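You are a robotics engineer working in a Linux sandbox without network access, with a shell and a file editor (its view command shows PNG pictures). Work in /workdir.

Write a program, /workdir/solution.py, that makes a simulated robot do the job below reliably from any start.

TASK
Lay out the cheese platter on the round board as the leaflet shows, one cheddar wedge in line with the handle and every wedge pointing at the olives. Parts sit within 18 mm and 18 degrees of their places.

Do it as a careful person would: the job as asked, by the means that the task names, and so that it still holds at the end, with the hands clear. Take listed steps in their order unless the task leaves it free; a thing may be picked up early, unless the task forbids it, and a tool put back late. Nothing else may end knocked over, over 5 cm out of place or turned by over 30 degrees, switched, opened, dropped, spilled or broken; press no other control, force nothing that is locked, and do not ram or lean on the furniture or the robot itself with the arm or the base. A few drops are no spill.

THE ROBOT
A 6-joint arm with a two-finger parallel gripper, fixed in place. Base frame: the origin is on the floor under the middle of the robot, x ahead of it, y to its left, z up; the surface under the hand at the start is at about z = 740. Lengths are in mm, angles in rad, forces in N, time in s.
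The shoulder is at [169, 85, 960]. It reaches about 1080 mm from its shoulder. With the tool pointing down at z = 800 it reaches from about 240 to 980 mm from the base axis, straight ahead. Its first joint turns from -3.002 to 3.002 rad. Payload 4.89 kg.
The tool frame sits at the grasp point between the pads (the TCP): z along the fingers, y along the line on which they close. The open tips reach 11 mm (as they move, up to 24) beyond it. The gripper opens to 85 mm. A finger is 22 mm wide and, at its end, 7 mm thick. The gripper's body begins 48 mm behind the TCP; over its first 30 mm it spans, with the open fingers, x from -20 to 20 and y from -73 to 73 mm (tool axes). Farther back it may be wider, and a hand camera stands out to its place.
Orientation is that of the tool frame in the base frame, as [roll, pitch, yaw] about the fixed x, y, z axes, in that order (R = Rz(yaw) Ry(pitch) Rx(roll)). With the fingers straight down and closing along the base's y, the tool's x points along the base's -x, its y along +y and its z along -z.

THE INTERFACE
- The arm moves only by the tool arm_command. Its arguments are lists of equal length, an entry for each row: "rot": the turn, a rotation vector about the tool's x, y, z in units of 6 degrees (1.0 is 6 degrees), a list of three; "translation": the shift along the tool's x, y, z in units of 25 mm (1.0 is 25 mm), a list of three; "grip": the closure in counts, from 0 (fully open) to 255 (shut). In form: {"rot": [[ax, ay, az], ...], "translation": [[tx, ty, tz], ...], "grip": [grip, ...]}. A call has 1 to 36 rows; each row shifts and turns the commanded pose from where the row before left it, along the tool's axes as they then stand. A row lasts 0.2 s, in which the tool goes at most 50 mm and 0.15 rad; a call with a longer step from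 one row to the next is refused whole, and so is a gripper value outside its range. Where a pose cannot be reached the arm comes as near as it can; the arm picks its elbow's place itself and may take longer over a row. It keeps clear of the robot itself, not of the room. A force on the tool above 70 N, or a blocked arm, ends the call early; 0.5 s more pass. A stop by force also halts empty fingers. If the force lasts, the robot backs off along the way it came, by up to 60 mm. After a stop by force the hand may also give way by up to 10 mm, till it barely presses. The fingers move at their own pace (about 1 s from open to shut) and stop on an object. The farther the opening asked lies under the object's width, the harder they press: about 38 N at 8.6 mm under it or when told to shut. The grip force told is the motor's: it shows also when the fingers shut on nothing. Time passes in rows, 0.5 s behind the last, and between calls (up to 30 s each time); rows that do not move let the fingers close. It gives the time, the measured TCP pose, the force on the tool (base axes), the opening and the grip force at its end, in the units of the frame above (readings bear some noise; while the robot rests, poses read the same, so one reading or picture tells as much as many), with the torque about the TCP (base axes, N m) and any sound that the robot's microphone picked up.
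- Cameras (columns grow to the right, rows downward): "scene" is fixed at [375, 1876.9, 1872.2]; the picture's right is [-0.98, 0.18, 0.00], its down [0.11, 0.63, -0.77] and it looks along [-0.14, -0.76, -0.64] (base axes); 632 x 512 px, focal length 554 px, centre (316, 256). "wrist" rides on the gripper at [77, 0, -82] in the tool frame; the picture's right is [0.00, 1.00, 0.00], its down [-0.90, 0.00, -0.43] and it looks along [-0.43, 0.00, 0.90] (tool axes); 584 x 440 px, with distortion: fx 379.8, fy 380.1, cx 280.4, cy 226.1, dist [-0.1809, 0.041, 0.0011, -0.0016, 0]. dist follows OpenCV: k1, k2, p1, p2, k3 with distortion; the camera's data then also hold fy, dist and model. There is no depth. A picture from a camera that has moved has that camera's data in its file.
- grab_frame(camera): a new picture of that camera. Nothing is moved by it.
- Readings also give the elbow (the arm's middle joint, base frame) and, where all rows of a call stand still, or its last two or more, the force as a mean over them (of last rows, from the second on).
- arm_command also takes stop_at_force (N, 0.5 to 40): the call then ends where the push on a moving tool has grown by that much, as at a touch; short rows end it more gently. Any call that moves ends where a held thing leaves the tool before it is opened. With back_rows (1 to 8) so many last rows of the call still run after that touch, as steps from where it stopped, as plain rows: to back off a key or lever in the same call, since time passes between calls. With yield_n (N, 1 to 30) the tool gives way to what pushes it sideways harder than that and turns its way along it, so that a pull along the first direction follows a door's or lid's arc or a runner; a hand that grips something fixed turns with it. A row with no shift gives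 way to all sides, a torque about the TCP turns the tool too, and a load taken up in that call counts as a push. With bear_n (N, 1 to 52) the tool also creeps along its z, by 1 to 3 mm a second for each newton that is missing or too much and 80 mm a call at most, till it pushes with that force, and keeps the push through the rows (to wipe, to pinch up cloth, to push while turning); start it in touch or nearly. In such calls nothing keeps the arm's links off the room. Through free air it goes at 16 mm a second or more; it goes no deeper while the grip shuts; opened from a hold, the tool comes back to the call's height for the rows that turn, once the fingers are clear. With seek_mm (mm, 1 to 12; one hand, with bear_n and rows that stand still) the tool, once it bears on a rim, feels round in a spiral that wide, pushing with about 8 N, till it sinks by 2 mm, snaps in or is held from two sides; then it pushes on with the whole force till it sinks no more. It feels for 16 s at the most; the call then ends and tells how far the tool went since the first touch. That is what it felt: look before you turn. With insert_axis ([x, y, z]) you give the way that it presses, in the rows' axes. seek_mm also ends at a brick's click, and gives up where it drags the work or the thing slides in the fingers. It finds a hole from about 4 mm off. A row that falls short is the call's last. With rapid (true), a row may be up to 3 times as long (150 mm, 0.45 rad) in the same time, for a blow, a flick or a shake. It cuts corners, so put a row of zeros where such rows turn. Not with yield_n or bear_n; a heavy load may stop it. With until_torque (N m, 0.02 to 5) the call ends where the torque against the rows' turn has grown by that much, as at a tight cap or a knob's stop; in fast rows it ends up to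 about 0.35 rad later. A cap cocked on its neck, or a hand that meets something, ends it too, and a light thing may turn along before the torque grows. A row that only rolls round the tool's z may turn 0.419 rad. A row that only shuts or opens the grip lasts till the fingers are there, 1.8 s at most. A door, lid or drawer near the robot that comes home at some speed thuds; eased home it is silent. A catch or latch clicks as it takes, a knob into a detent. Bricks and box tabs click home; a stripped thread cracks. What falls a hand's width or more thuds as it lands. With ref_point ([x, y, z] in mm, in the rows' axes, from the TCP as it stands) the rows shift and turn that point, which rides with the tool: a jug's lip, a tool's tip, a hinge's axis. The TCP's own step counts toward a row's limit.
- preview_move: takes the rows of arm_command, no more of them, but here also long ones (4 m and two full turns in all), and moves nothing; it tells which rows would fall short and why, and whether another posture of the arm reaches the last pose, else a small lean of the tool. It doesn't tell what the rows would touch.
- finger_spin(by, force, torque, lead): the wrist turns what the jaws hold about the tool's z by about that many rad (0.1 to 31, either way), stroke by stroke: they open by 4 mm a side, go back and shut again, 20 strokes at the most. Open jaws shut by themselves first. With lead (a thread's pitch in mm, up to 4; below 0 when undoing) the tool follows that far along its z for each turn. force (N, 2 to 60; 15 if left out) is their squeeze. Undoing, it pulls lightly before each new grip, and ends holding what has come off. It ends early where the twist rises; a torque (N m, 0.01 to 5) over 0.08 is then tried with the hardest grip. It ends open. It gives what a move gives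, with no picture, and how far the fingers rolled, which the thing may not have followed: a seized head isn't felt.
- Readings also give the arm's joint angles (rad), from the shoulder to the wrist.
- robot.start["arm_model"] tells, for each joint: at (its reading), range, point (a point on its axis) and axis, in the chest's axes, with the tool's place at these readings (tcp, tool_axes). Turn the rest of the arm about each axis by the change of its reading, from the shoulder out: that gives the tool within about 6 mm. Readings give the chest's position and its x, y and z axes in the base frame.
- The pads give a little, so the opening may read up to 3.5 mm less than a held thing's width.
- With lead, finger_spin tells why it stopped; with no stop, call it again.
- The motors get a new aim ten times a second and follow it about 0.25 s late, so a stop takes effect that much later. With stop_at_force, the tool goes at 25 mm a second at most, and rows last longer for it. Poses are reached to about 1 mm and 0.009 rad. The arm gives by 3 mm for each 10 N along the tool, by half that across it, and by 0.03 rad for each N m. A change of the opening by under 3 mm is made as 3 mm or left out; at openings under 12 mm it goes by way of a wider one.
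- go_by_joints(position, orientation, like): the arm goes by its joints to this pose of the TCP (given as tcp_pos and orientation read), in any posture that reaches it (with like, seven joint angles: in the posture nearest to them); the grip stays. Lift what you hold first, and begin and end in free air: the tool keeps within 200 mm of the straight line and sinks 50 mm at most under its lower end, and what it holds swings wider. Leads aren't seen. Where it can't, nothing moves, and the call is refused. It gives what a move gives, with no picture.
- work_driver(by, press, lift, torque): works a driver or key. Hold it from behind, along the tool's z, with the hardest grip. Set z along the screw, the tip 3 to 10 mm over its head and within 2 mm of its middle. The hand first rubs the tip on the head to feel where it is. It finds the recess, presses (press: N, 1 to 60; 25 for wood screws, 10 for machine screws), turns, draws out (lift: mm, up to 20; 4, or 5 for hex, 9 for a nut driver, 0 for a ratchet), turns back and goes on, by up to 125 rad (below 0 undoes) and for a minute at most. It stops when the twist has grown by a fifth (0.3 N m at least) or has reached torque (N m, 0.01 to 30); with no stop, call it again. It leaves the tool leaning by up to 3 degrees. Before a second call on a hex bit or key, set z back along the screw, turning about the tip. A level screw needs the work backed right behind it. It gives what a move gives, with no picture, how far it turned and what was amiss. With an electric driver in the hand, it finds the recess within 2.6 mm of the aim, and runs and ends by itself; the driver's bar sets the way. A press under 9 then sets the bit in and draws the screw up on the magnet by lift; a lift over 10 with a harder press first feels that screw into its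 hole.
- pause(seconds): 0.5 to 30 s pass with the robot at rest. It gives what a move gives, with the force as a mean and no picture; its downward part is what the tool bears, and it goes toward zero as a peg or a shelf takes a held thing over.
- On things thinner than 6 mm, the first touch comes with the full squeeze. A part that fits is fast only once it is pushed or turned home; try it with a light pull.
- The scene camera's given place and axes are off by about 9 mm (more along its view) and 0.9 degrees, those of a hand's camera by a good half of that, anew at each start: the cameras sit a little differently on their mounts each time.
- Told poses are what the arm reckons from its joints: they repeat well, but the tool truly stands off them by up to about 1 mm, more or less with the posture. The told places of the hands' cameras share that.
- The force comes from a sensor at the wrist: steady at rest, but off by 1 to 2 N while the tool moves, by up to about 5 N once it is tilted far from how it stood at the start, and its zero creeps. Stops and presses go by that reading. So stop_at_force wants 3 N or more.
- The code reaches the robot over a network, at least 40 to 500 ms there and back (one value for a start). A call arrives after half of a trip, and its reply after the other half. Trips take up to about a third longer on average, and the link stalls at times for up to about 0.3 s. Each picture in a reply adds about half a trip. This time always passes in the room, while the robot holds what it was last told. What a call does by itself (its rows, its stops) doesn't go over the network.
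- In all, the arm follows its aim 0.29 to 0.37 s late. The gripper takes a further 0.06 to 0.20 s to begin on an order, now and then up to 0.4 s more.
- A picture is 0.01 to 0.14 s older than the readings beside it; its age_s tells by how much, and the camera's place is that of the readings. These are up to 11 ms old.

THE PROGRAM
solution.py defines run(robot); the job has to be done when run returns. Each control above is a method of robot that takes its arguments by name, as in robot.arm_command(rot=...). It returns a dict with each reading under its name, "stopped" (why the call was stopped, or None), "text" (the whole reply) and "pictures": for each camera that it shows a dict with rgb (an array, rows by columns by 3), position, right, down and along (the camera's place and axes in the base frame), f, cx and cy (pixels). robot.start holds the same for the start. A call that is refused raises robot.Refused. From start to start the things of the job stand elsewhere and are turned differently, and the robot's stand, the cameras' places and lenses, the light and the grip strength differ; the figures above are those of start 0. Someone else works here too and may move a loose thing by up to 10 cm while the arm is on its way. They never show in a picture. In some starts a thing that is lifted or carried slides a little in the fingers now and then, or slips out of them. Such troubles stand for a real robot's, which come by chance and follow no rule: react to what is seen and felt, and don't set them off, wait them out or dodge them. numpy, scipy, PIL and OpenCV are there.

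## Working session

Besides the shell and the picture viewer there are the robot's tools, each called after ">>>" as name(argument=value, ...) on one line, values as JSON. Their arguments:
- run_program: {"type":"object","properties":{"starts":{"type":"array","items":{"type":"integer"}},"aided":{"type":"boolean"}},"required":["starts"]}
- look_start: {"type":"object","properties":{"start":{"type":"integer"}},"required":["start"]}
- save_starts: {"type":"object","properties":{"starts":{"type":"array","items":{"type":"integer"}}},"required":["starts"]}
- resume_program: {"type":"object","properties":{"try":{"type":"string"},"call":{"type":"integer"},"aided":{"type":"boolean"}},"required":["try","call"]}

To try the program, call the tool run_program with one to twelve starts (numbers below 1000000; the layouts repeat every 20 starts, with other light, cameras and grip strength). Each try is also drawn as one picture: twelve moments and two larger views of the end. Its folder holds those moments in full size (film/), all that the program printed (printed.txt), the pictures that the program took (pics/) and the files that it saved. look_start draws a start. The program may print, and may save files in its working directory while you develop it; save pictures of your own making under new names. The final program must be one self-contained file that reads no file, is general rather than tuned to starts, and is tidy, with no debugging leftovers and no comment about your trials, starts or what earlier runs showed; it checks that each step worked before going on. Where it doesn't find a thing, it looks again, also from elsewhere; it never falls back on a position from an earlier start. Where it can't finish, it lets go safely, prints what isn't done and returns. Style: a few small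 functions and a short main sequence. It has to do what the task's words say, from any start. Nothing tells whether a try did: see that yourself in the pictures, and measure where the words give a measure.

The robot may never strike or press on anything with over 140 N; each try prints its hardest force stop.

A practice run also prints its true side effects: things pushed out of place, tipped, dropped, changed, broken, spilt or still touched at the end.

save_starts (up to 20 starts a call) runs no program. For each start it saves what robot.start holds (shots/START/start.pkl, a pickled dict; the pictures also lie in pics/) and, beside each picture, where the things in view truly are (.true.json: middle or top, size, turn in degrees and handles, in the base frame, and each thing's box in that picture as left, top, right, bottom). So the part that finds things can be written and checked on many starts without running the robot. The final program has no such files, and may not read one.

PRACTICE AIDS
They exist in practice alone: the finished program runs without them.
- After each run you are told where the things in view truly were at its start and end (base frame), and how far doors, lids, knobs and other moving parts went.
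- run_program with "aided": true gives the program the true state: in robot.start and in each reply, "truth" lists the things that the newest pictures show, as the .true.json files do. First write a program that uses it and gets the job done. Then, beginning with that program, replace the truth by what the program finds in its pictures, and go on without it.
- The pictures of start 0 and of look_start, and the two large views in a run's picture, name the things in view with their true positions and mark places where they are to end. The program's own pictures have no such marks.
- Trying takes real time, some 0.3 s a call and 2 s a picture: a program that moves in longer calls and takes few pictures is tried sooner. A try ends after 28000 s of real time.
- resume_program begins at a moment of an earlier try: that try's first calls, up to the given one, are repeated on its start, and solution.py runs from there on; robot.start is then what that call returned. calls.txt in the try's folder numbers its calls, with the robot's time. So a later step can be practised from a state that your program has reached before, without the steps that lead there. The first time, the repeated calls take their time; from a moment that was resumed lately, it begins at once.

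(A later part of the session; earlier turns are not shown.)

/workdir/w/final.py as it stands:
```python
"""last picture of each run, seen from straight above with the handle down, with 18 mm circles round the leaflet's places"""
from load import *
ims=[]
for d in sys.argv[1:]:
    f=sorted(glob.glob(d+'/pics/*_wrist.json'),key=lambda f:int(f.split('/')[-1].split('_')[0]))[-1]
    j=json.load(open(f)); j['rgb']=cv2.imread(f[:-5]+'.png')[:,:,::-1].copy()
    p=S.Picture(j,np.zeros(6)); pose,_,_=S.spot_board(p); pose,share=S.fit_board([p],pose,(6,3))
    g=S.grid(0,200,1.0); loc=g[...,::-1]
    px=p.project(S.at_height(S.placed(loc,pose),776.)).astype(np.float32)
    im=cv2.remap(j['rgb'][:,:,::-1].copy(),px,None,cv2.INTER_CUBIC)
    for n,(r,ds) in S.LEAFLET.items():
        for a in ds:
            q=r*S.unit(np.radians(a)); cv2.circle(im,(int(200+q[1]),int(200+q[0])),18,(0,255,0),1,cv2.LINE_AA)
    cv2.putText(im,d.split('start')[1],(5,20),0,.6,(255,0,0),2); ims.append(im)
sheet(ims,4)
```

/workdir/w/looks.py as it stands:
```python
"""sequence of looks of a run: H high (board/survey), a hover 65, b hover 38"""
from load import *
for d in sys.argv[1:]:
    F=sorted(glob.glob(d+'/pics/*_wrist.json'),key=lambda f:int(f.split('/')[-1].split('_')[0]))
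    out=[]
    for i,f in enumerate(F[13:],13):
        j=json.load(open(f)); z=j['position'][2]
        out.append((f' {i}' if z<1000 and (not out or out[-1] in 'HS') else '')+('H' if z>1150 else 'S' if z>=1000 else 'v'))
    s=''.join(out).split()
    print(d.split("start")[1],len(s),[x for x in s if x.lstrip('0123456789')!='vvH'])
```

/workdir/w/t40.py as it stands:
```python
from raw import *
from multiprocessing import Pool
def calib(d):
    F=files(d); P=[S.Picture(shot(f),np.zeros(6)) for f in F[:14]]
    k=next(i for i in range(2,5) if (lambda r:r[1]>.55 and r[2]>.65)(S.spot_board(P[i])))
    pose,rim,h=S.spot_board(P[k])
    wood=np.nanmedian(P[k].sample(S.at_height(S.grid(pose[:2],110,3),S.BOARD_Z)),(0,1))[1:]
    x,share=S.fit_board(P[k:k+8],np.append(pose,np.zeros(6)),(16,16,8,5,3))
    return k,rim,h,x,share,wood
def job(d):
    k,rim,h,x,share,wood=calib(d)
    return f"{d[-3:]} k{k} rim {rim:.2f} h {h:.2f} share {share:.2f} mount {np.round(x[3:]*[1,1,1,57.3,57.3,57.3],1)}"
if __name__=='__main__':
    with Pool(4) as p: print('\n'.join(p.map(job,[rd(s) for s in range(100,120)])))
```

>>> run_program(starts=[502002,503003,504004,506006,508008,509009,511011,512012,514014,519019])

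```text
start 502002: the program ran to its end; ended at 575 s after 307 calls; force stops 0; side effects: none; picture: runs/058_start502002/film.png
truly, at the start (base frame, mm): round board middle [700.0, -205.0, 748.0], turned -135.0 degrees; small olive bowl middle [518.0, -484.0, 761.0], turned -134.0 degrees; thick cheddar wedge middle [1027.0, 25.0, 754.0], turned -50.0 degrees; thick brie wedge middle [965.0, 100.0, 755.0], turned -47.0 degrees; cranberry cheese bar middle [904.0, 173.0, 753.0], turned -135.0 degrees; ham roll middle [413.0, -279.0, 753.0], turned -137.0 degrees; honey pot middle [525.0, -388.0, 758.0], turned -134.0 degrees; salami rose middle [466.0, -331.0, 756.0], turned -134.0 degrees; thick cheddar wedge middle [971.0, -23.0, 754.0], turned -46.0 degrees; thick brie wedge middle [908.0, 53.0, 755.0], turned -50.0 degrees; cranberry cheese bar middle [847.0, 126.0, 753.0], turned -139.0 degrees; ham roll middle [361.0, -332.0, 753.0], turned -134.0 degrees; almond pot middle [465.0, -433.0, 758.0], turned -134.0 degrees; salami rose middle [414.0, -384.0, 756.0], turned -84.0 degrees; thick cheddar wedge middle [914.0, -70.0, 754.0], turned -42.0 degrees; thick brie wedge middle [851.0, 5.0, 755.0], turned -53.0 degrees
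truly, at the end (base frame, mm): round board middle [700.0, -205.0, 748.0], turned -135.0 degrees; small olive bowl middle [681.0, -184.0, 773.0], turned -105.0 degrees; thick cheddar wedge middle [603.0, -204.0, 766.0], turned -166.0 degrees; thick brie wedge middle [658.0, -259.0, 767.0], turned -100.0 degrees; cranberry cheese bar middle [716.0, -47.0, 765.0], turned 75.0 degrees; ham roll middle [581.0, -85.0, 765.0], turned -45.0 degrees; honey pot middle [799.0, -215.0, 770.0], turned 135.0 degrees; salami rose middle [560.0, -153.0, 768.0], turned -165.0 degrees; thick cheddar wedge middle [700.0, -107.0, 766.0], turned 75.0 degrees; thick brie wedge middle [624.0, -128.0, 767.0], turned 135.0 degrees; cranberry cheese bar middle [780.0, -281.0, 765.0], turned -45.0 degrees; ham roll middle [643.0, -321.0, 765.0], turned -105.0 degrees; almond pot middle [650.0, -63.0, 770.0], turned -44.0 degrees; salami rose middle [713.0, -303.0, 768.0], turned -23.0 degrees; thick cheddar wedge middle [735.0, -239.0, 766.0], turned -45.0 degrees; thick brie wedge middle [756.0, -162.0, 767.0], turned 15.0 degrees
The platter is laid out.

start 503003: the program ran to its end; ended at 605 s after 291 calls; force stops 0; side effects: none; picture: runs/058_start503003/film.png
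truly, at the start (base frame, mm): round board middle [770.0, -205.0, 748.0], turned -135.0 degrees; small olive bowl middle [585.0, -491.0, 761.0], turned -133.0 degrees; thick cheddar wedge middle [1085.0, 58.0, 754.0], turned -43.0 degrees; thick brie wedge middle [1013.0, 124.0, 755.0], turned -40.0 degrees; cranberry cheese bar middle [943.0, 189.0, 753.0], turned -128.0 degrees; ham roll middle [475.0, -289.0, 753.0], turned -136.0 degrees; honey pot middle [590.0, -395.0, 758.0], turned -133.0 degrees; salami rose middle [529.0, -339.0, 756.0], turned -133.0 degrees; thick cheddar wedge middle [1035.0, 3.0, 754.0], turned -39.0 degrees; thick brie wedge middle [963.0, 70.0, 755.0], turned -43.0 degrees; cranberry cheese bar middle [893.0, 134.0, 753.0], turned -132.0 degrees; ham roll middle [425.0, -343.0, 753.0], turned -133.0 degrees; almond pot middle [531.0, -441.0, 758.0], turned -133.0 degrees; salami rose middle [479.0, -393.0, 756.0], turned -83.0 degrees; thick cheddar wedge middle [985.0, -51.0, 754.0], turned -35.0 degrees; thick brie wedge middle [913.0, 15.0, 755.0], turned -46.0 degrees
truly, at the end (base frame, mm): round board middle [770.0, -205.0, 748.0], turned -135.0 degrees; small olive bowl middle [751.0, -184.0, 773.0], turned -103.0 degrees; thick cheddar wedge middle [675.0, -202.0, 766.0], turned -163.0 degrees; thick brie wedge middle [694.0, -127.0, 767.0], turned 134.0 degrees; cranberry cheese bar middle [850.0, -282.0, 765.0], turned -45.0 degrees; ham roll middle [652.0, -87.0, 765.0], turned -45.0 degrees; honey pot middle [871.0, -214.0, 770.0], turned 137.0 degrees; salami rose middle [630.0, -151.0, 768.0], turned -178.0 degrees; thick cheddar wedge middle [770.0, -110.0, 766.0], turned 76.0 degrees; thick brie wedge middle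 [730.0, -258.0, 767.0], turned -105.0 degrees; cranberry cheese bar middle [615.0, -220.0, 765.0], turned -165.0 degrees; ham roll middle [714.0, -320.0, 765.0], turned -105.0 degrees; almond pot middle [719.0, -64.0, 770.0], turned -42.0 degrees; salami rose middle [783.0, -303.0, 768.0], turned -22.0 degrees; thick cheddar wedge middle [806.0, -239.0, 766.0], turned -45.0 degrees; thick brie wedge middle [824.0, -163.0, 767.0], turned 15.0 degrees
The platter is laid out.

start 504004: the program ran to its end; ended at 550 s after 290 calls; force stops 0; side effects: none; picture: runs/058_start504004/film.png
truly, at the start (base frame, mm): round board middle [629.0, -205.0, 748.0], turned -135.0 degrees; small olive bowl middle [460.0, -481.0, 761.0], turned -133.0 degrees; thick cheddar wedge middle [948.0, 51.0, 754.0], turned -41.0 degrees; thick brie wedge middle [874.0, 116.0, 755.0], turned -38.0 degrees; cranberry cheese bar middle [803.0, 178.0, 753.0], turned -126.0 degrees; ham roll middle [353.0, -277.0, 753.0], turned -136.0 degrees; honey pot middle [467.0, -385.0, 758.0], turned -133.0 degrees; salami rose middle [407.0, -328.0, 756.0], turned -133.0 degrees; thick cheddar wedge middle [899.0, -5.0, 754.0], turned -37.0 degrees; thick brie wedge middle [826.0, 60.0, 755.0], turned -41.0 degrees; cranberry cheese bar middle [754.0, 122.0, 753.0], turned -130.0 degrees; ham roll middle [302.0, -331.0, 753.0], turned -133.0 degrees; almond pot middle [407.0, -430.0, 758.0], turned -133.0 degrees; salami rose middle [356.0, -382.0, 756.0], turned -83.0 degrees; thick cheddar wedge middle [851.0, -60.0, 754.0], turned -33.0 degrees; thick brie wedge middle [777.0, 4.0, 755.0], turned -44.0 degrees
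truly, at the end (base frame, mm): round board middle [629.0, -205.0, 748.0], turned -135.0 degrees; small olive bowl middle [611.0, -185.0, 773.0], turned -105.0 degrees; thick cheddar wedge middle [537.0, -204.0, 766.0], turned -164.0 degrees; thick brie wedge middle [557.0, -129.0, 767.0], turned 136.0 degrees; cranberry cheese bar middle [710.0, -285.0, 765.0], turned -45.0 degrees; ham roll middle [514.0, -88.0, 765.0], turned -45.0 degrees; honey pot middle [730.0, -217.0, 770.0], turned -148.0 degrees; salami rose middle [490.0, -152.0, 768.0], turned -90.0 degrees; thick cheddar wedge middle [631.0, -112.0, 766.0], turned 76.0 degrees; thick brie wedge middle [592.0, -257.0, 767.0], turned -104.0 degrees; cranberry cheese bar middle [476.0, -220.0, 765.0], turned -165.0 degrees; ham roll middle [574.0, -322.0, 765.0], turned -105.0 degrees; almond pot middle [578.0, -65.0, 770.0], turned -42.0 degrees; salami rose middle [642.0, -305.0, 768.0], turned -10.0 degrees; thick cheddar wedge middle [666.0, -239.0, 766.0], turned -45.0 degrees; thick brie wedge middle [685.0, -165.0, 767.0], turned 15.0 degrees
The platter is laid out.

start 506006: the program ran to its end; ended at 573 s after 304 calls; force stops 0; side effects: none; picture: runs/058_start506006/film.png
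truly, at the start (base frame, mm): round board middle [569.0, -193.0, 748.0], turned -135.0 degrees; small olive bowl middle [362.0, -483.0, 761.0], turned -134.0 degrees; thick cheddar wedge middle [882.0, 33.0, 754.0], turned -46.0 degrees; thick brie wedge middle [814.0, 104.0, 755.0], turned -43.0 degrees; cranberry cheese bar middle [748.0, 172.0, 753.0], turned -131.0 degrees; ham roll middle [258.0, -278.0, 753.0], turned -137.0 degrees; honey pot middle [371.0, -388.0, 758.0], turned -134.0 degrees; salami rose middle [311.0, -330.0, 756.0], turned -134.0 degrees; thick cheddar wedge middle [829.0, -18.0, 754.0], turned -42.0 degrees; thick brie wedge middle [761.0, 52.0, 755.0], turned -46.0 degrees; cranberry cheese bar middle [695.0, 121.0, 753.0], turned -135.0 degrees; ham roll middle [207.0, -331.0, 753.0], turned -134.0 degrees; almond pot middle [310.0, -432.0, 758.0], turned -134.0 degrees; salami rose middle [259.0, -383.0, 756.0], turned -84.0 degrees; thick cheddar wedge middle [775.0, -70.0, 754.0], turned -38.0 degrees; thick brie wedge middle [707.0, 1.0, 755.0], turned -49.0 degrees
truly, at the end (base frame, mm): round board middle [569.0, -193.0, 748.0], turned -135.0 degrees; small olive bowl middle [549.0, -173.0, 773.0], turned -104.0 degrees; thick cheddar wedge middle [477.0, -194.0, 766.0], turned -164.0 degrees; thick brie wedge middle [497.0, -120.0, 767.0], turned 136.0 degrees; cranberry cheese bar middle [648.0, -273.0, 765.0], turned -45.0 degrees; ham roll middle [453.0, -77.0, 765.0], turned -45.0 degrees; honey pot middle [671.0, -204.0, 770.0], turned -149.0 degrees; salami rose middle [429.0, -142.0, 768.0], turned -73.0 degrees; thick cheddar wedge middle [570.0, -101.0, 766.0], turned 76.0 degrees; thick brie wedge middle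 [530.0, -249.0, 767.0], turned -105.0 degrees; cranberry cheese bar middle [416.0, -210.0, 765.0], turned -165.0 degrees; ham roll middle [515.0, -310.0, 765.0], turned -105.0 degrees; almond pot middle [517.0, -55.0, 770.0], turned -43.0 degrees; salami rose middle [582.0, -293.0, 768.0], turned -9.0 degrees; thick cheddar wedge middle [605.0, -227.0, 766.0], turned -45.0 degrees; thick brie wedge middle [629.0, -152.0, 767.0], turned 15.0 degrees
The platter is laid out.

start 508008: the program ran to its end; ended at 616 s after 292 calls; force stops 0; side effects: none; picture: runs/058_start508008/film.png
truly, at the start (base frame, mm): round board middle [489.0, 250.0, 748.0], turned -90.0 degrees; small olive bowl middle [562.0, -56.0, 761.0], turned -82.0 degrees; thick cheddar wedge middle [535.0, 654.0, 754.0], turned -2.0 degrees; thick brie wedge middle [438.0, 657.0, 755.0], turned 1.0 degrees; cranberry cheese bar middle [343.0, 659.0, 753.0], turned -87.0 degrees; ham roll middle [335.0, -15.0, 753.0], turned -85.0 degrees; honey pot middle [490.0, 8.0, 758.0], turned -82.0 degrees; salami rose middle [408.0, -4.0, 756.0], turned -82.0 degrees; thick cheddar wedge middle [533.0, 580.0, 754.0], turned 2.0 degrees; thick brie wedge middle [435.0, 583.0, 755.0], turned -2.0 degrees; cranberry cheese bar middle [341.0, 585.0, 753.0], turned -91.0 degrees; ham roll middle [346.0, -88.0, 753.0], turned -82.0 degrees; almond pot middle [489.0, -67.0, 758.0], turned -82.0 degrees; salami rose middle [419.0, -77.0, 756.0], turned -32.0 degrees; thick cheddar wedge middle [531.0, 506.0, 754.0], turned 6.0 degrees; thick brie wedge middle [433.0, 509.0, 755.0], turned -5.0 degrees
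truly, at the end (base frame, mm): round board middle [489.0, 250.0, 748.0], turned -90.0 degrees; small olive bowl middle [461.0, 250.0, 773.0], turned -52.0 degrees; thick cheddar wedge middle [421.0, 181.0, 766.0], turned -120.0 degrees; thick brie wedge middle [500.0, 180.0, 767.0], turned -60.0 degrees; cranberry cheese bar middle [600.0, 251.0, 765.0], turned 0.0 degrees; ham roll middle [320.0, 249.0, 765.0], turned 0.0 degrees; honey pot middle [567.0, 312.0, 770.0], turned -7.0 degrees; salami rose middle [353.0, 188.0, 768.0], turned -96.0 degrees; thick cheddar wedge middle [420.0, 319.0, 766.0], turned 119.0 degrees; thick brie wedge middle [382.0, 249.0, 767.0], turned 180.0 degrees; cranberry cheese bar middle [392.0, 128.0, 765.0], turned -120.0 degrees; ham roll middle [530.0, 128.0, 765.0], turned -60.0 degrees; almond pot middle [352.0, 312.0, 770.0], turned 6.0 degrees; salami rose middle [567.0, 187.0, 768.0], turned 43.0 degrees; thick cheddar wedge middle [539.0, 250.0, 766.0], turned 0.0 degrees; thick brie wedge middle [499.0, 317.0, 767.0], turned 59.0 degrees
The platter is laid out.

start 509009: the program ran to its end; ended at 556 s after 290 calls; force stops 0; side effects: none; picture: runs/058_start509009/film.png
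truly, at the start (base frame, mm): round board middle [629.0, -134.0, 748.0], turned -135.0 degrees; small olive bowl middle [444.0, -400.0, 761.0], turned -130.0 degrees; thick cheddar wedge middle [956.0, 126.0, 754.0], turned -35.0 degrees; thick brie wedge middle [876.0, 183.0, 755.0], turned -32.0 degrees; cranberry cheese bar middle [798.0, 238.0, 753.0], turned -120.0 degrees; ham roll middle [326.0, -202.0, 753.0], turned -133.0 degrees; honey pot middle [445.0, -304.0, 758.0], turned -130.0 degrees; salami rose middle [382.0, -250.0, 756.0], turned -130.0 degrees; thick cheddar wedge middle [913.0, 66.0, 754.0], turned -31.0 degrees; thick brie wedge middle [833.0, 123.0, 755.0], turned -35.0 degrees; cranberry cheese bar middle [755.0, 178.0, 753.0], turned -124.0 degrees; ham roll middle [278.0, -259.0, 753.0], turned -130.0 degrees; almond pot middle [388.0, -353.0, 758.0], turned -130.0 degrees; salami rose middle [334.0, -307.0, 756.0], turned -80.0 degrees; thick cheddar wedge middle [870.0, 6.0, 754.0], turned -27.0 degrees; thick brie wedge middle [790.0, 63.0, 755.0], turned -38.0 degrees
truly, at the end (base frame, mm): round board middle [629.0, -134.0, 748.0], turned -135.0 degrees; small olive bowl middle [608.0, -115.0, 773.0], turned -100.0 degrees; thick cheddar wedge middle [529.0, -137.0, 766.0], turned -165.0 degrees; thick brie wedge middle [554.0, -61.0, 767.0], turned 135.0 degrees; cranberry cheese bar middle [474.0, -151.0, 765.0], turned -165.0 degrees; ham roll middle [509.0, -16.0, 765.0], turned -45.0 degrees; honey pot middle [727.0, -147.0, 770.0], turned -55.0 degrees; salami rose middle [489.0, -82.0, 768.0], turned -177.0 degrees; thick cheddar wedge middle [629.0, -37.0, 766.0], turned 75.0 degrees; thick brie wedge middle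 [589.0, -188.0, 767.0], turned -104.0 degrees; cranberry cheese bar middle [708.0, -214.0, 765.0], turned -45.0 degrees; ham roll middle [572.0, -251.0, 765.0], turned -105.0 degrees; almond pot middle [575.0, 4.0, 770.0], turned -41.0 degrees; salami rose middle [640.0, -236.0, 768.0], turned -20.0 degrees; thick cheddar wedge middle [663.0, -170.0, 766.0], turned -45.0 degrees; thick brie wedge middle [683.0, -95.0, 767.0], turned 14.0 degrees
The platter is laid out.

start 511011: the program ran to its end; ended at 587 s after 298 calls; force stops 0; side effects: none; picture: runs/058_start511011/film.png
truly, at the start (base frame, mm): round board middle [629.0, -275.0, 748.0], turned -135.0 degrees; small olive bowl middle [459.0, -575.0, 761.0], turned -131.0 degrees; thick cheddar wedge middle [959.0, -14.0, 754.0], turned -38.0 degrees; thick brie wedge middle [882.0, 46.0, 755.0], turned -35.0 degrees; cranberry cheese bar middle [808.0, 105.0, 753.0], turned -123.0 degrees; ham roll middle [342.0, -377.0, 753.0], turned -134.0 degrees; honey pot middle [461.0, -479.0, 758.0], turned -131.0 degrees; salami rose middle [398.0, -425.0, 756.0], turned -131.0 degrees; thick cheddar wedge middle [914.0, -73.0, 754.0], turned -34.0 degrees; thick brie wedge middle [837.0, -12.0, 755.0], turned -38.0 degrees; cranberry cheese bar middle [762.0, 47.0, 753.0], turned -127.0 degrees; ham roll middle [294.0, -433.0, 753.0], turned -131.0 degrees; almond pot middle [404.0, -528.0, 758.0], turned -131.0 degrees; salami rose middle [350.0, -481.0, 756.0], turned -81.0 degrees; thick cheddar wedge middle [868.0, -131.0, 754.0], turned -30.0 degrees; thick brie wedge middle [791.0, -70.0, 755.0], turned -41.0 degrees
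truly, at the end (base frame, mm): round board middle [629.0, -275.0, 748.0], turned -135.0 degrees; small olive bowl middle [609.0, -254.0, 773.0], turned -116.0 degrees; thick cheddar wedge middle [534.0, -273.0, 766.0], turned -165.0 degrees; thick brie wedge middle [554.0, -199.0, 767.0], turned 135.0 degrees; cranberry cheese bar middle [645.0, -116.0, 765.0], turned 75.0 degrees; ham roll middle [572.0, -391.0, 765.0], turned -105.0 degrees; honey pot middle [729.0, -287.0, 770.0], turned -146.0 degrees; salami rose middle [490.0, -221.0, 768.0], turned -162.0 degrees; thick cheddar wedge middle [629.0, -178.0, 766.0], turned 76.0 degrees; thick brie wedge middle [589.0, -327.0, 767.0], turned -106.0 degrees; cranberry cheese bar middle [709.0, -351.0, 765.0], turned -45.0 degrees; ham roll middle [511.0, -156.0, 765.0], turned -45.0 degrees; almond pot middle [578.0, -133.0, 770.0], turned -41.0 degrees; salami rose middle [642.0, -375.0, 768.0], turned -84.0 degrees; thick cheddar wedge middle [665.0, -308.0, 766.0], turned -45.0 degrees; thick brie wedge middle [684.0, -234.0, 767.0], turned 16.0 degrees
The platter is laid out.

start 512012: the program ran to its end; ended at 586 s after 303 calls; force stops 0; side effects: none; picture: runs/058_start512012/film.png
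truly, at the start (base frame, mm): round board middle [700.0, -134.0, 748.0], turned -135.0 degrees; small olive bowl middle [507.0, -411.0, 761.0], turned -137.0 degrees; thick cheddar wedge middle [1038.0, 128.0, 754.0], turned -39.0 degrees; thick brie wedge middle [962.0, 190.0, 755.0], turned -36.0 degrees; cranberry cheese bar middle [888.0, 249.0, 753.0], turned -124.0 degrees; ham roll middle [414.0, -201.0, 753.0], turned -140.0 degrees; honey pot middle [520.0, -316.0, 758.0], turned -137.0 degrees; salami rose middle [464.0, -255.0, 756.0], turned -137.0 degrees; thick cheddar wedge middle [992.0, 71.0, 754.0], turned -35.0 degrees; thick brie wedge middle [915.0, 132.0, 755.0], turned -39.0 degrees; cranberry cheese bar middle [841.0, 192.0, 753.0], turned -128.0 degrees; ham roll middle [360.0, -251.0, 753.0], turned -137.0 degrees; almond pot middle [458.0, -357.0, 758.0], turned -137.0 degrees; salami rose middle [410.0, -305.0, 756.0], turned -87.0 degrees; thick cheddar wedge middle [945.0, 13.0, 754.0], turned -31.0 degrees; thick brie wedge middle [869.0, 74.0, 755.0], turned -42.0 degrees
truly, at the end (base frame, mm): round board middle [700.0, -134.0, 748.0], turned -135.0 degrees; small olive bowl middle [678.0, -116.0, 773.0], turned -109.0 degrees; thick cheddar wedge middle [603.0, -135.0, 766.0], turned -165.0 degrees; thick brie wedge middle [623.0, -60.0, 767.0], turned 136.0 degrees; cranberry cheese bar middle [546.0, -150.0, 765.0], turned -165.0 degrees; ham roll middle [580.0, -17.0, 765.0], turned 135.0 degrees; honey pot middle [799.0, -147.0, 770.0], turned -138.0 degrees; salami rose middle [559.0, -82.0, 768.0], turned 162.0 degrees; thick cheddar wedge middle [698.0, -39.0, 766.0], turned 75.0 degrees; thick brie wedge middle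 [659.0, -189.0, 767.0], turned -106.0 degrees; cranberry cheese bar middle [776.0, -215.0, 765.0], turned -45.0 degrees; ham roll middle [642.0, -250.0, 765.0], turned -105.0 degrees; almond pot middle [645.0, 4.0, 770.0], turned -47.0 degrees; salami rose middle [712.0, -235.0, 768.0], turned -13.0 degrees; thick cheddar wedge middle [733.0, -170.0, 766.0], turned -46.0 degrees; thick brie wedge middle [752.0, -95.0, 767.0], turned 15.0 degrees
The platter is laid out.

start 514014: the program ran to its end; ended at 612 s after 290 calls; force stops 0; side effects: none; picture: runs/058_start514014/film.png
truly, at the start (base frame, mm): round board middle [489.0, 350.0, 748.0], turned -90.0 degrees; small olive bowl middle [561.0, 8.0, 761.0], turned -95.0 degrees; thick cheddar wedge middle [549.0, 748.0, 754.0], turned 2.0 degrees; thick brie wedge middle [451.0, 745.0, 755.0], turned 5.0 degrees; cranberry cheese bar middle [356.0, 743.0, 753.0], turned -83.0 degrees; ham roll middle [350.0, 100.0, 753.0], turned -98.0 degrees; honey pot middle [506.0, 87.0, 758.0], turned -95.0 degrees; salami rose middle [424.0, 94.0, 756.0], turned -95.0 degrees; thick cheddar wedge middle [550.0, 674.0, 754.0], turned 6.0 degrees; thick brie wedge middle [453.0, 672.0, 755.0], turned 2.0 degrees; cranberry cheese bar middle [358.0, 669.0, 753.0], turned -87.0 degrees; ham roll middle [344.0, 27.0, 753.0], turned -95.0 degrees; almond pot middle [488.0, 14.0, 758.0], turned -95.0 degrees; salami rose middle [417.0, 20.0, 756.0], turned -45.0 degrees; thick cheddar wedge middle [552.0, 600.0, 754.0], turned 10.0 degrees; thick brie wedge middle [454.0, 598.0, 755.0], turned -1.0 degrees
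truly, at the end (base frame, mm): round board middle [489.0, 350.0, 748.0], turned -90.0 degrees; small olive bowl middle [460.0, 348.0, 773.0], turned -49.0 degrees; thick cheddar wedge middle [422.0, 282.0, 766.0], turned -121.0 degrees; thick brie wedge middle [500.0, 283.0, 767.0], turned -60.0 degrees; cranberry cheese bar middle [601.0, 349.0, 765.0], turned 0.0 degrees; ham roll middle [321.0, 348.0, 765.0], turned -180.0 degrees; honey pot middle [568.0, 411.0, 770.0], turned -94.0 degrees; salami rose middle [352.0, 285.0, 768.0], turned -65.0 degrees; thick cheddar wedge middle [423.0, 416.0, 766.0], turned 120.0 degrees; thick brie wedge middle [385.0, 349.0, 767.0], turned -180.0 degrees; cranberry cheese bar middle [391.0, 226.0, 765.0], turned -120.0 degrees; ham roll middle [531.0, 227.0, 765.0], turned -60.0 degrees; almond pot middle [353.0, 409.0, 770.0], turned -5.0 degrees; salami rose middle [568.0, 286.0, 768.0], turned 15.0 degrees; thick cheddar wedge middle [539.0, 349.0, 766.0], turned 0.0 degrees; thick brie wedge middle [499.0, 416.0, 767.0], turned 60.0 degrees
The platter is laid out.

start 519019: the program ran to its end; ended at 631 s after 289 calls; force stops 0; side effects: none; picture: runs/058_start519019/film.png
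truly, at the start (base frame, mm): round board middle [594.0, -169.0, 748.0], turned -135.0 degrees; small olive bowl middle [416.0, -449.0, 761.0], turned -126.0 degrees; thick cheddar wedge middle [933.0, 105.0, 754.0], turned -31.0 degrees; thick brie wedge middle [849.0, 156.0, 755.0], turned -28.0 degrees; cranberry cheese bar middle [767.0, 205.0, 753.0], turned -116.0 degrees; ham roll middle [283.0, -261.0, 753.0], turned -129.0 degrees; honey pot middle [410.0, -354.0, 758.0], turned -126.0 degrees; salami rose middle [343.0, -305.0, 756.0], turned -126.0 degrees; thick cheddar wedge middle [894.0, 42.0, 754.0], turned -27.0 degrees; thick brie wedge middle [811.0, 93.0, 755.0], turned -31.0 degrees; cranberry cheese bar middle [729.0, 142.0, 753.0], turned -120.0 degrees; ham roll middle [240.0, -321.0, 753.0], turned -126.0 degrees; almond pot middle [357.0, -406.0, 758.0], turned -126.0 degrees; salami rose middle [299.0, -364.0, 756.0], turned -76.0 degrees; thick cheddar wedge middle [856.0, -21.0, 754.0], turned -23.0 degrees; thick brie wedge middle [772.0, 29.0, 755.0], turned -34.0 degrees
truly, at the end (base frame, mm): round board middle [594.0, -169.0, 748.0], turned -135.0 degrees; small olive bowl middle [575.0, -148.0, 773.0], turned -96.0 degrees; thick cheddar wedge middle [498.0, -169.0, 766.0], turned -165.0 degrees; thick brie wedge middle [520.0, -94.0, 767.0], turned 136.0 degrees; cranberry cheese bar middle [611.0, -12.0, 765.0], turned 75.0 degrees; ham roll middle [537.0, -285.0, 765.0], turned -105.0 degrees; honey pot middle [695.0, -181.0, 770.0], turned -50.0 degrees; salami rose middle [455.0, -115.0, 768.0], turned -157.0 degrees; thick cheddar wedge middle [595.0, -69.0, 766.0], turned 75.0 degrees; thick brie wedge middle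 [554.0, -223.0, 767.0], turned -105.0 degrees; cranberry cheese bar middle [439.0, -183.0, 765.0], turned -165.0 degrees; ham roll middle [477.0, -50.0, 765.0], turned -45.0 degrees; almond pot middle [543.0, -28.0, 770.0], turned -37.0 degrees; salami rose middle [607.0, -268.0, 768.0], turned -2.0 degrees; thick cheddar wedge middle [628.0, -202.0, 766.0], turned -45.0 degrees; thick brie wedge middle [647.0, -129.0, 767.0], turned 16.0 degrees
The platter is laid out.
```

```bash
cd /workdir && cmp w/main.py solution.py && md5sum solution.py && export OMP_NUM_THREADS=1 OPENBLAS_NUM_THREADS=1 && ls runs | tail -15 && python w/final.py runs/058_* ; python w/looks.py runs/058_*
```

```text
1f0be5207cc47f910591dab06f4cb690  solution.py
056_start353
056_start385
056_start387
057_start120919
057_start330
058_start502002
058_start503003
058_start504004
058_start506006
058_start508008
058_start509009
058_start511011
058_start512012
058_start514014
058_start519019
502002 20 ['13vH', '18vvvvSSHS']
503003 19 ['13vH']
504004 19 ['13vH']
506006 20 ['SSSSHS']
508008 19 []
509009 19 ['13vH']
511011 19 ['13vH', '57vvSSSSH']
512012 20 ['13vH', '21vvSSHS']
514014 19 ['13vH']
519019 19 ['13vH']
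```

```bash
cd /workdir && cat w/replay.py && cat w/final.py && cat w/endscore.py
```

```text
"""runs the program on a try's recorded pictures, with a perfect arm, till they part ways"""
from t40 import *
from scipy.spatial.transform import Rotation as Ro
np.set_printoptions(precision=2,suppress=True,linewidth=200)
class Rb:
    Refused=KeyError
    def __init__(s,d):
        s.F=files(d); s.i=0; j=shot(s.F[0]); s.pose(j); s.start=s.reply(85); s.w=85
    def pose(s,j):
        r,dn,al=(np.array(j[k]) for k in ('right','down','along')); T=np.array([[0,1,0],[-.903,0,-.43],[-.43,0,.903]])
        s.R=Ro.from_matrix(np.array([r,dn,al]).T@T).as_matrix(); s.p=np.array(j['position'])-s.R@[77,0,-82]
    def reply(s,w): return dict(gripper_width=w,grip_force=20,orientation=Ro.from_matrix(s.R).as_euler('xyz'),tcp_pos=s.p,stopped=None)
    def arm_command(s,rot,translation,grip,**k):
        for a,t in zip(rot,translation): s.p=s.p+s.R@np.array(t)*25; s.R=s.R@Ro.from_rotvec(np.radians(np.array(a)*6)).as_matrix()
        return s.reply(85-grip[-1]/3)
    def grab_frame(s,camera):
        s.i+=1
        if s.i>=len(s.F): raise EOFError
        j=shot(s.F[s.i])
        if np.linalg.norm(s.p+s.R@[77,0,-82]-j['position'])>25: print('parts ways at',s.i); raise EOFError
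        return dict(pictures=dict(wrist=j))
def hook(name,say):
    f=getattr(S.Platter,name)
    def g(s,*a):
        r=f(s,*a); t=say(s,r,*a)
        if t: print(' ',s.robot.i,name,t)
        return r
    setattr(S.Platter,name,g)
diff=lambda s:str({n:s.stock[n]-S.STOCK[n] for n in S.LEAFLET if s.stock[n]!=S.STOCK[n]})+str([(p.name,p.pose[:2].round().tolist()) for p in s.parts if p.tipped] or '')
hook('survey',lambda s,r,p,t:s.tray_spots and f'{p[:2].round()} {t} {diff(s)}')
hook('view_sides',lambda s,r,p:f'{p[:2].round()} {len(r.pictures)}')
hook('check_board',lambda s,r:(s.stock!=S.STOCK and diff(s)) or [(p.name,round(e,1)) for p in s.parts if s.board.floor(p.pose)==S.BOARD_Z and (e:=min(p.error(g) for g in s.board.places(p.name)))>=8])
hook('approach',lambda s,r,m:r is None and f'lost {m.part.name} {m.part.pose[:2].round()}')
if __name__=='__main__':
  for s in sys.argv[1:]:
    print(s)
    try: S.run(Rb(rd(s)))
    except EOFError: pass
"""last picture of each run, seen from straight above with the handle down, with 18 mm circles round the leaflet's places"""
from load import *
ims=[]
for d in sys.argv[1:]:
    f=sorted(glob.glob(d+'/pics/*_wrist.json'),key=lambda f:int(f.split('/')[-1].split('_')[0]))[-1]
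    j=json.load(open(f)); j['rgb']=cv2.imread(f[:-5]+'.png')[:,:,::-1].copy()
    p=S.Picture(j,np.zeros(6)); pose,_,_=S.spot_board(p); pose,share=S.fit_board([p],pose,(6,3))
    g=S.grid(0,200,1.0); loc=g[...,::-1]
    px=p.project(S.at_height(S.placed(loc,pose),776.)).astype(np.float32)
    im=cv2.remap(j['rgb'][:,:,::-1].copy(),px,None,cv2.INTER_CUBIC)
    for n,(r,ds) in S.LEAFLET.items():
        for a in ds:
            q=r*S.unit(np.radians(a)); cv2.circle(im,(int(200+q[1]),int(200+q[0])),18,(0,255,0),1,cv2.LINE_AA)
    cv2.putText(im,d.split('start')[1],(5,20),0,.6,(255,0,0),2); ims.append(im)
sheet(ims,4)
"""errors of pasted true end poses: start, board x y yaw, then x y z yaw for each listed part"""
import sys, numpy as np
ORDER='olives cheddar brie bar ham honey rose cheddar brie bar ham almonds rose cheddar brie'.split()
L={'olives':(0,[0],773),'cheddar':(77,[0,120,240],766),'brie':(77,[60,180,300],767),'honey':(124,[30],770),'almonds':(124,[150],770),'rose':(124,[90,210,330],768),'bar':(140,[0,120,240],765),'ham':(140,[60,180,300],765)}
u=lambda d:np.array([np.cos(np.radians(d)),np.sin(np.radians(d))])
for line in sys.stdin:
    if not line.strip(): continue
    v=list(map(float,line.replace(';',' ').split())); h=v[3]+90; c=np.array(v[1:3])-28.5*u(h); out=[]; used=set()
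    for n,(x,y,z,yaw) in zip(ORDER,np.reshape(v[4:],(15,4))):
        r,ds,z0=L[n]; d,a=min((np.hypot(*(np.array([x,y])-c-r*u(h+a))),a) for a in ds); used.add((n,a))
        per=360 if n in('cheddar','brie') else 180 if n in('bar','ham') else 0
        out.append((d,abs((yaw-h-a+per/2)%per-per/2) if per else 0,abs(z-z0),n))
    print(int(v[0]),'places',len(used),'worst mm %.1f %s'%max((o[0],o[3]) for o in out),'worst deg %.0f %s'%max((o[1],o[3]) for o in out),'dz',max(o[2] for o in out))
```

View /workdir/w/a.png

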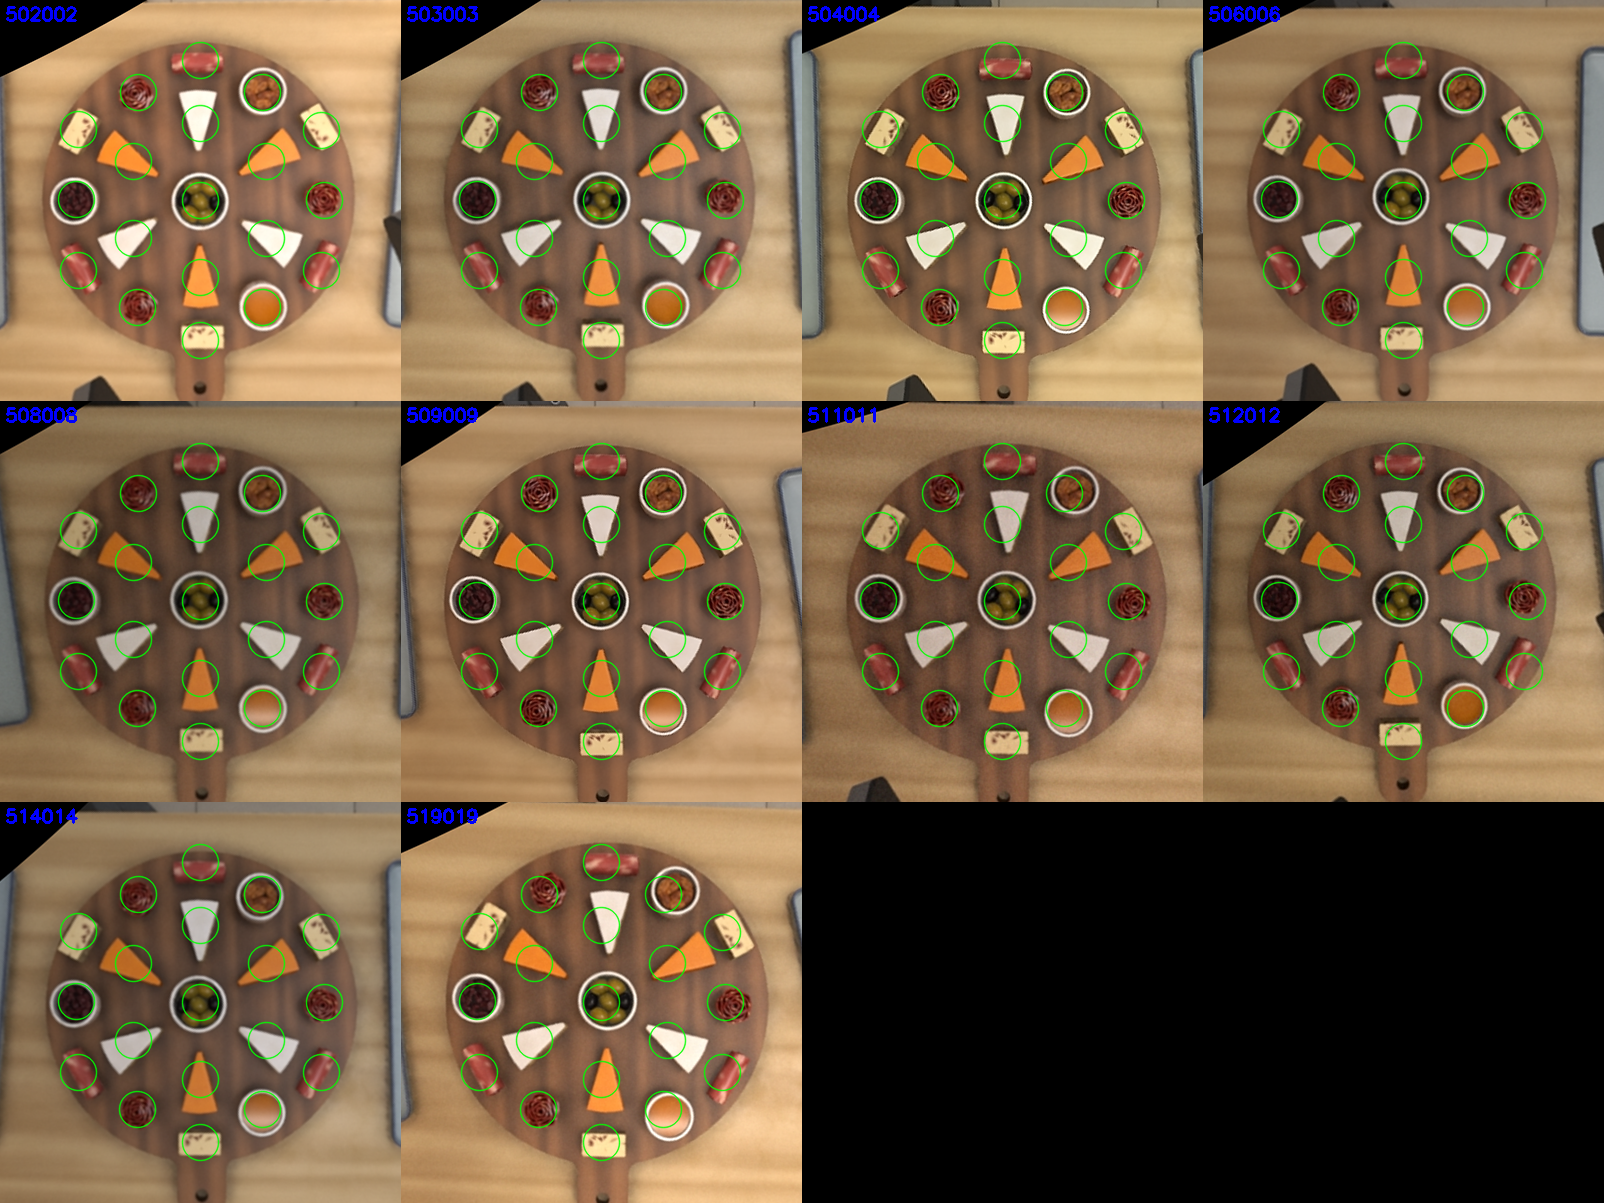

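```bash
cd /workdir && export OMP_NUM_THREADS=1 OPENBLAS_NUM_THREADS=1 && timeout 550 python w/replay.py 502002 506006 511011 512012; for d in runs/058_*; do echo $d; cat $d/printed.txt | head -5; done
```

```text
502002
  23 view_sides [971. -20.] 4
  23 approach lost cheddar [971. -21.]
  24 check_board {'cheddar': -1}
  25 survey [904. -94.] 0 {}
The platter is laid out.
506006
  16 view_sides [ 364. -485.] 4
  16 approach lost olives [ 364. -485.]
  17 check_board {'olives': -1}
  18 survey [ 284. -573.] 0 {}
The platter is laid out.
511011
  62 view_sides [808. 106.] 4
The platter is laid out.
512012
  24 view_sides [1037.  127.] 2
  24 approach lost cheddar [1035.  128.]
  25 check_board {'cheddar': -1}
  26 survey [938.  62.] 0 {}
The platter is laid out.
runs/058_start502002
The platter is laid out.
runs/058_start503003
The platter is laid out.
runs/058_start504004
The platter is laid out.
runs/058_start506006
The platter is laid out.
runs/058_start508008
The platter is laid out.
runs/058_start509009
The platter is laid out.
runs/058_start511011
The platter is laid out.
runs/058_start512012
The platter is laid out.
runs/058_start514014
The platter is laid out.
runs/058_start519019
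The platter is laid out.
```

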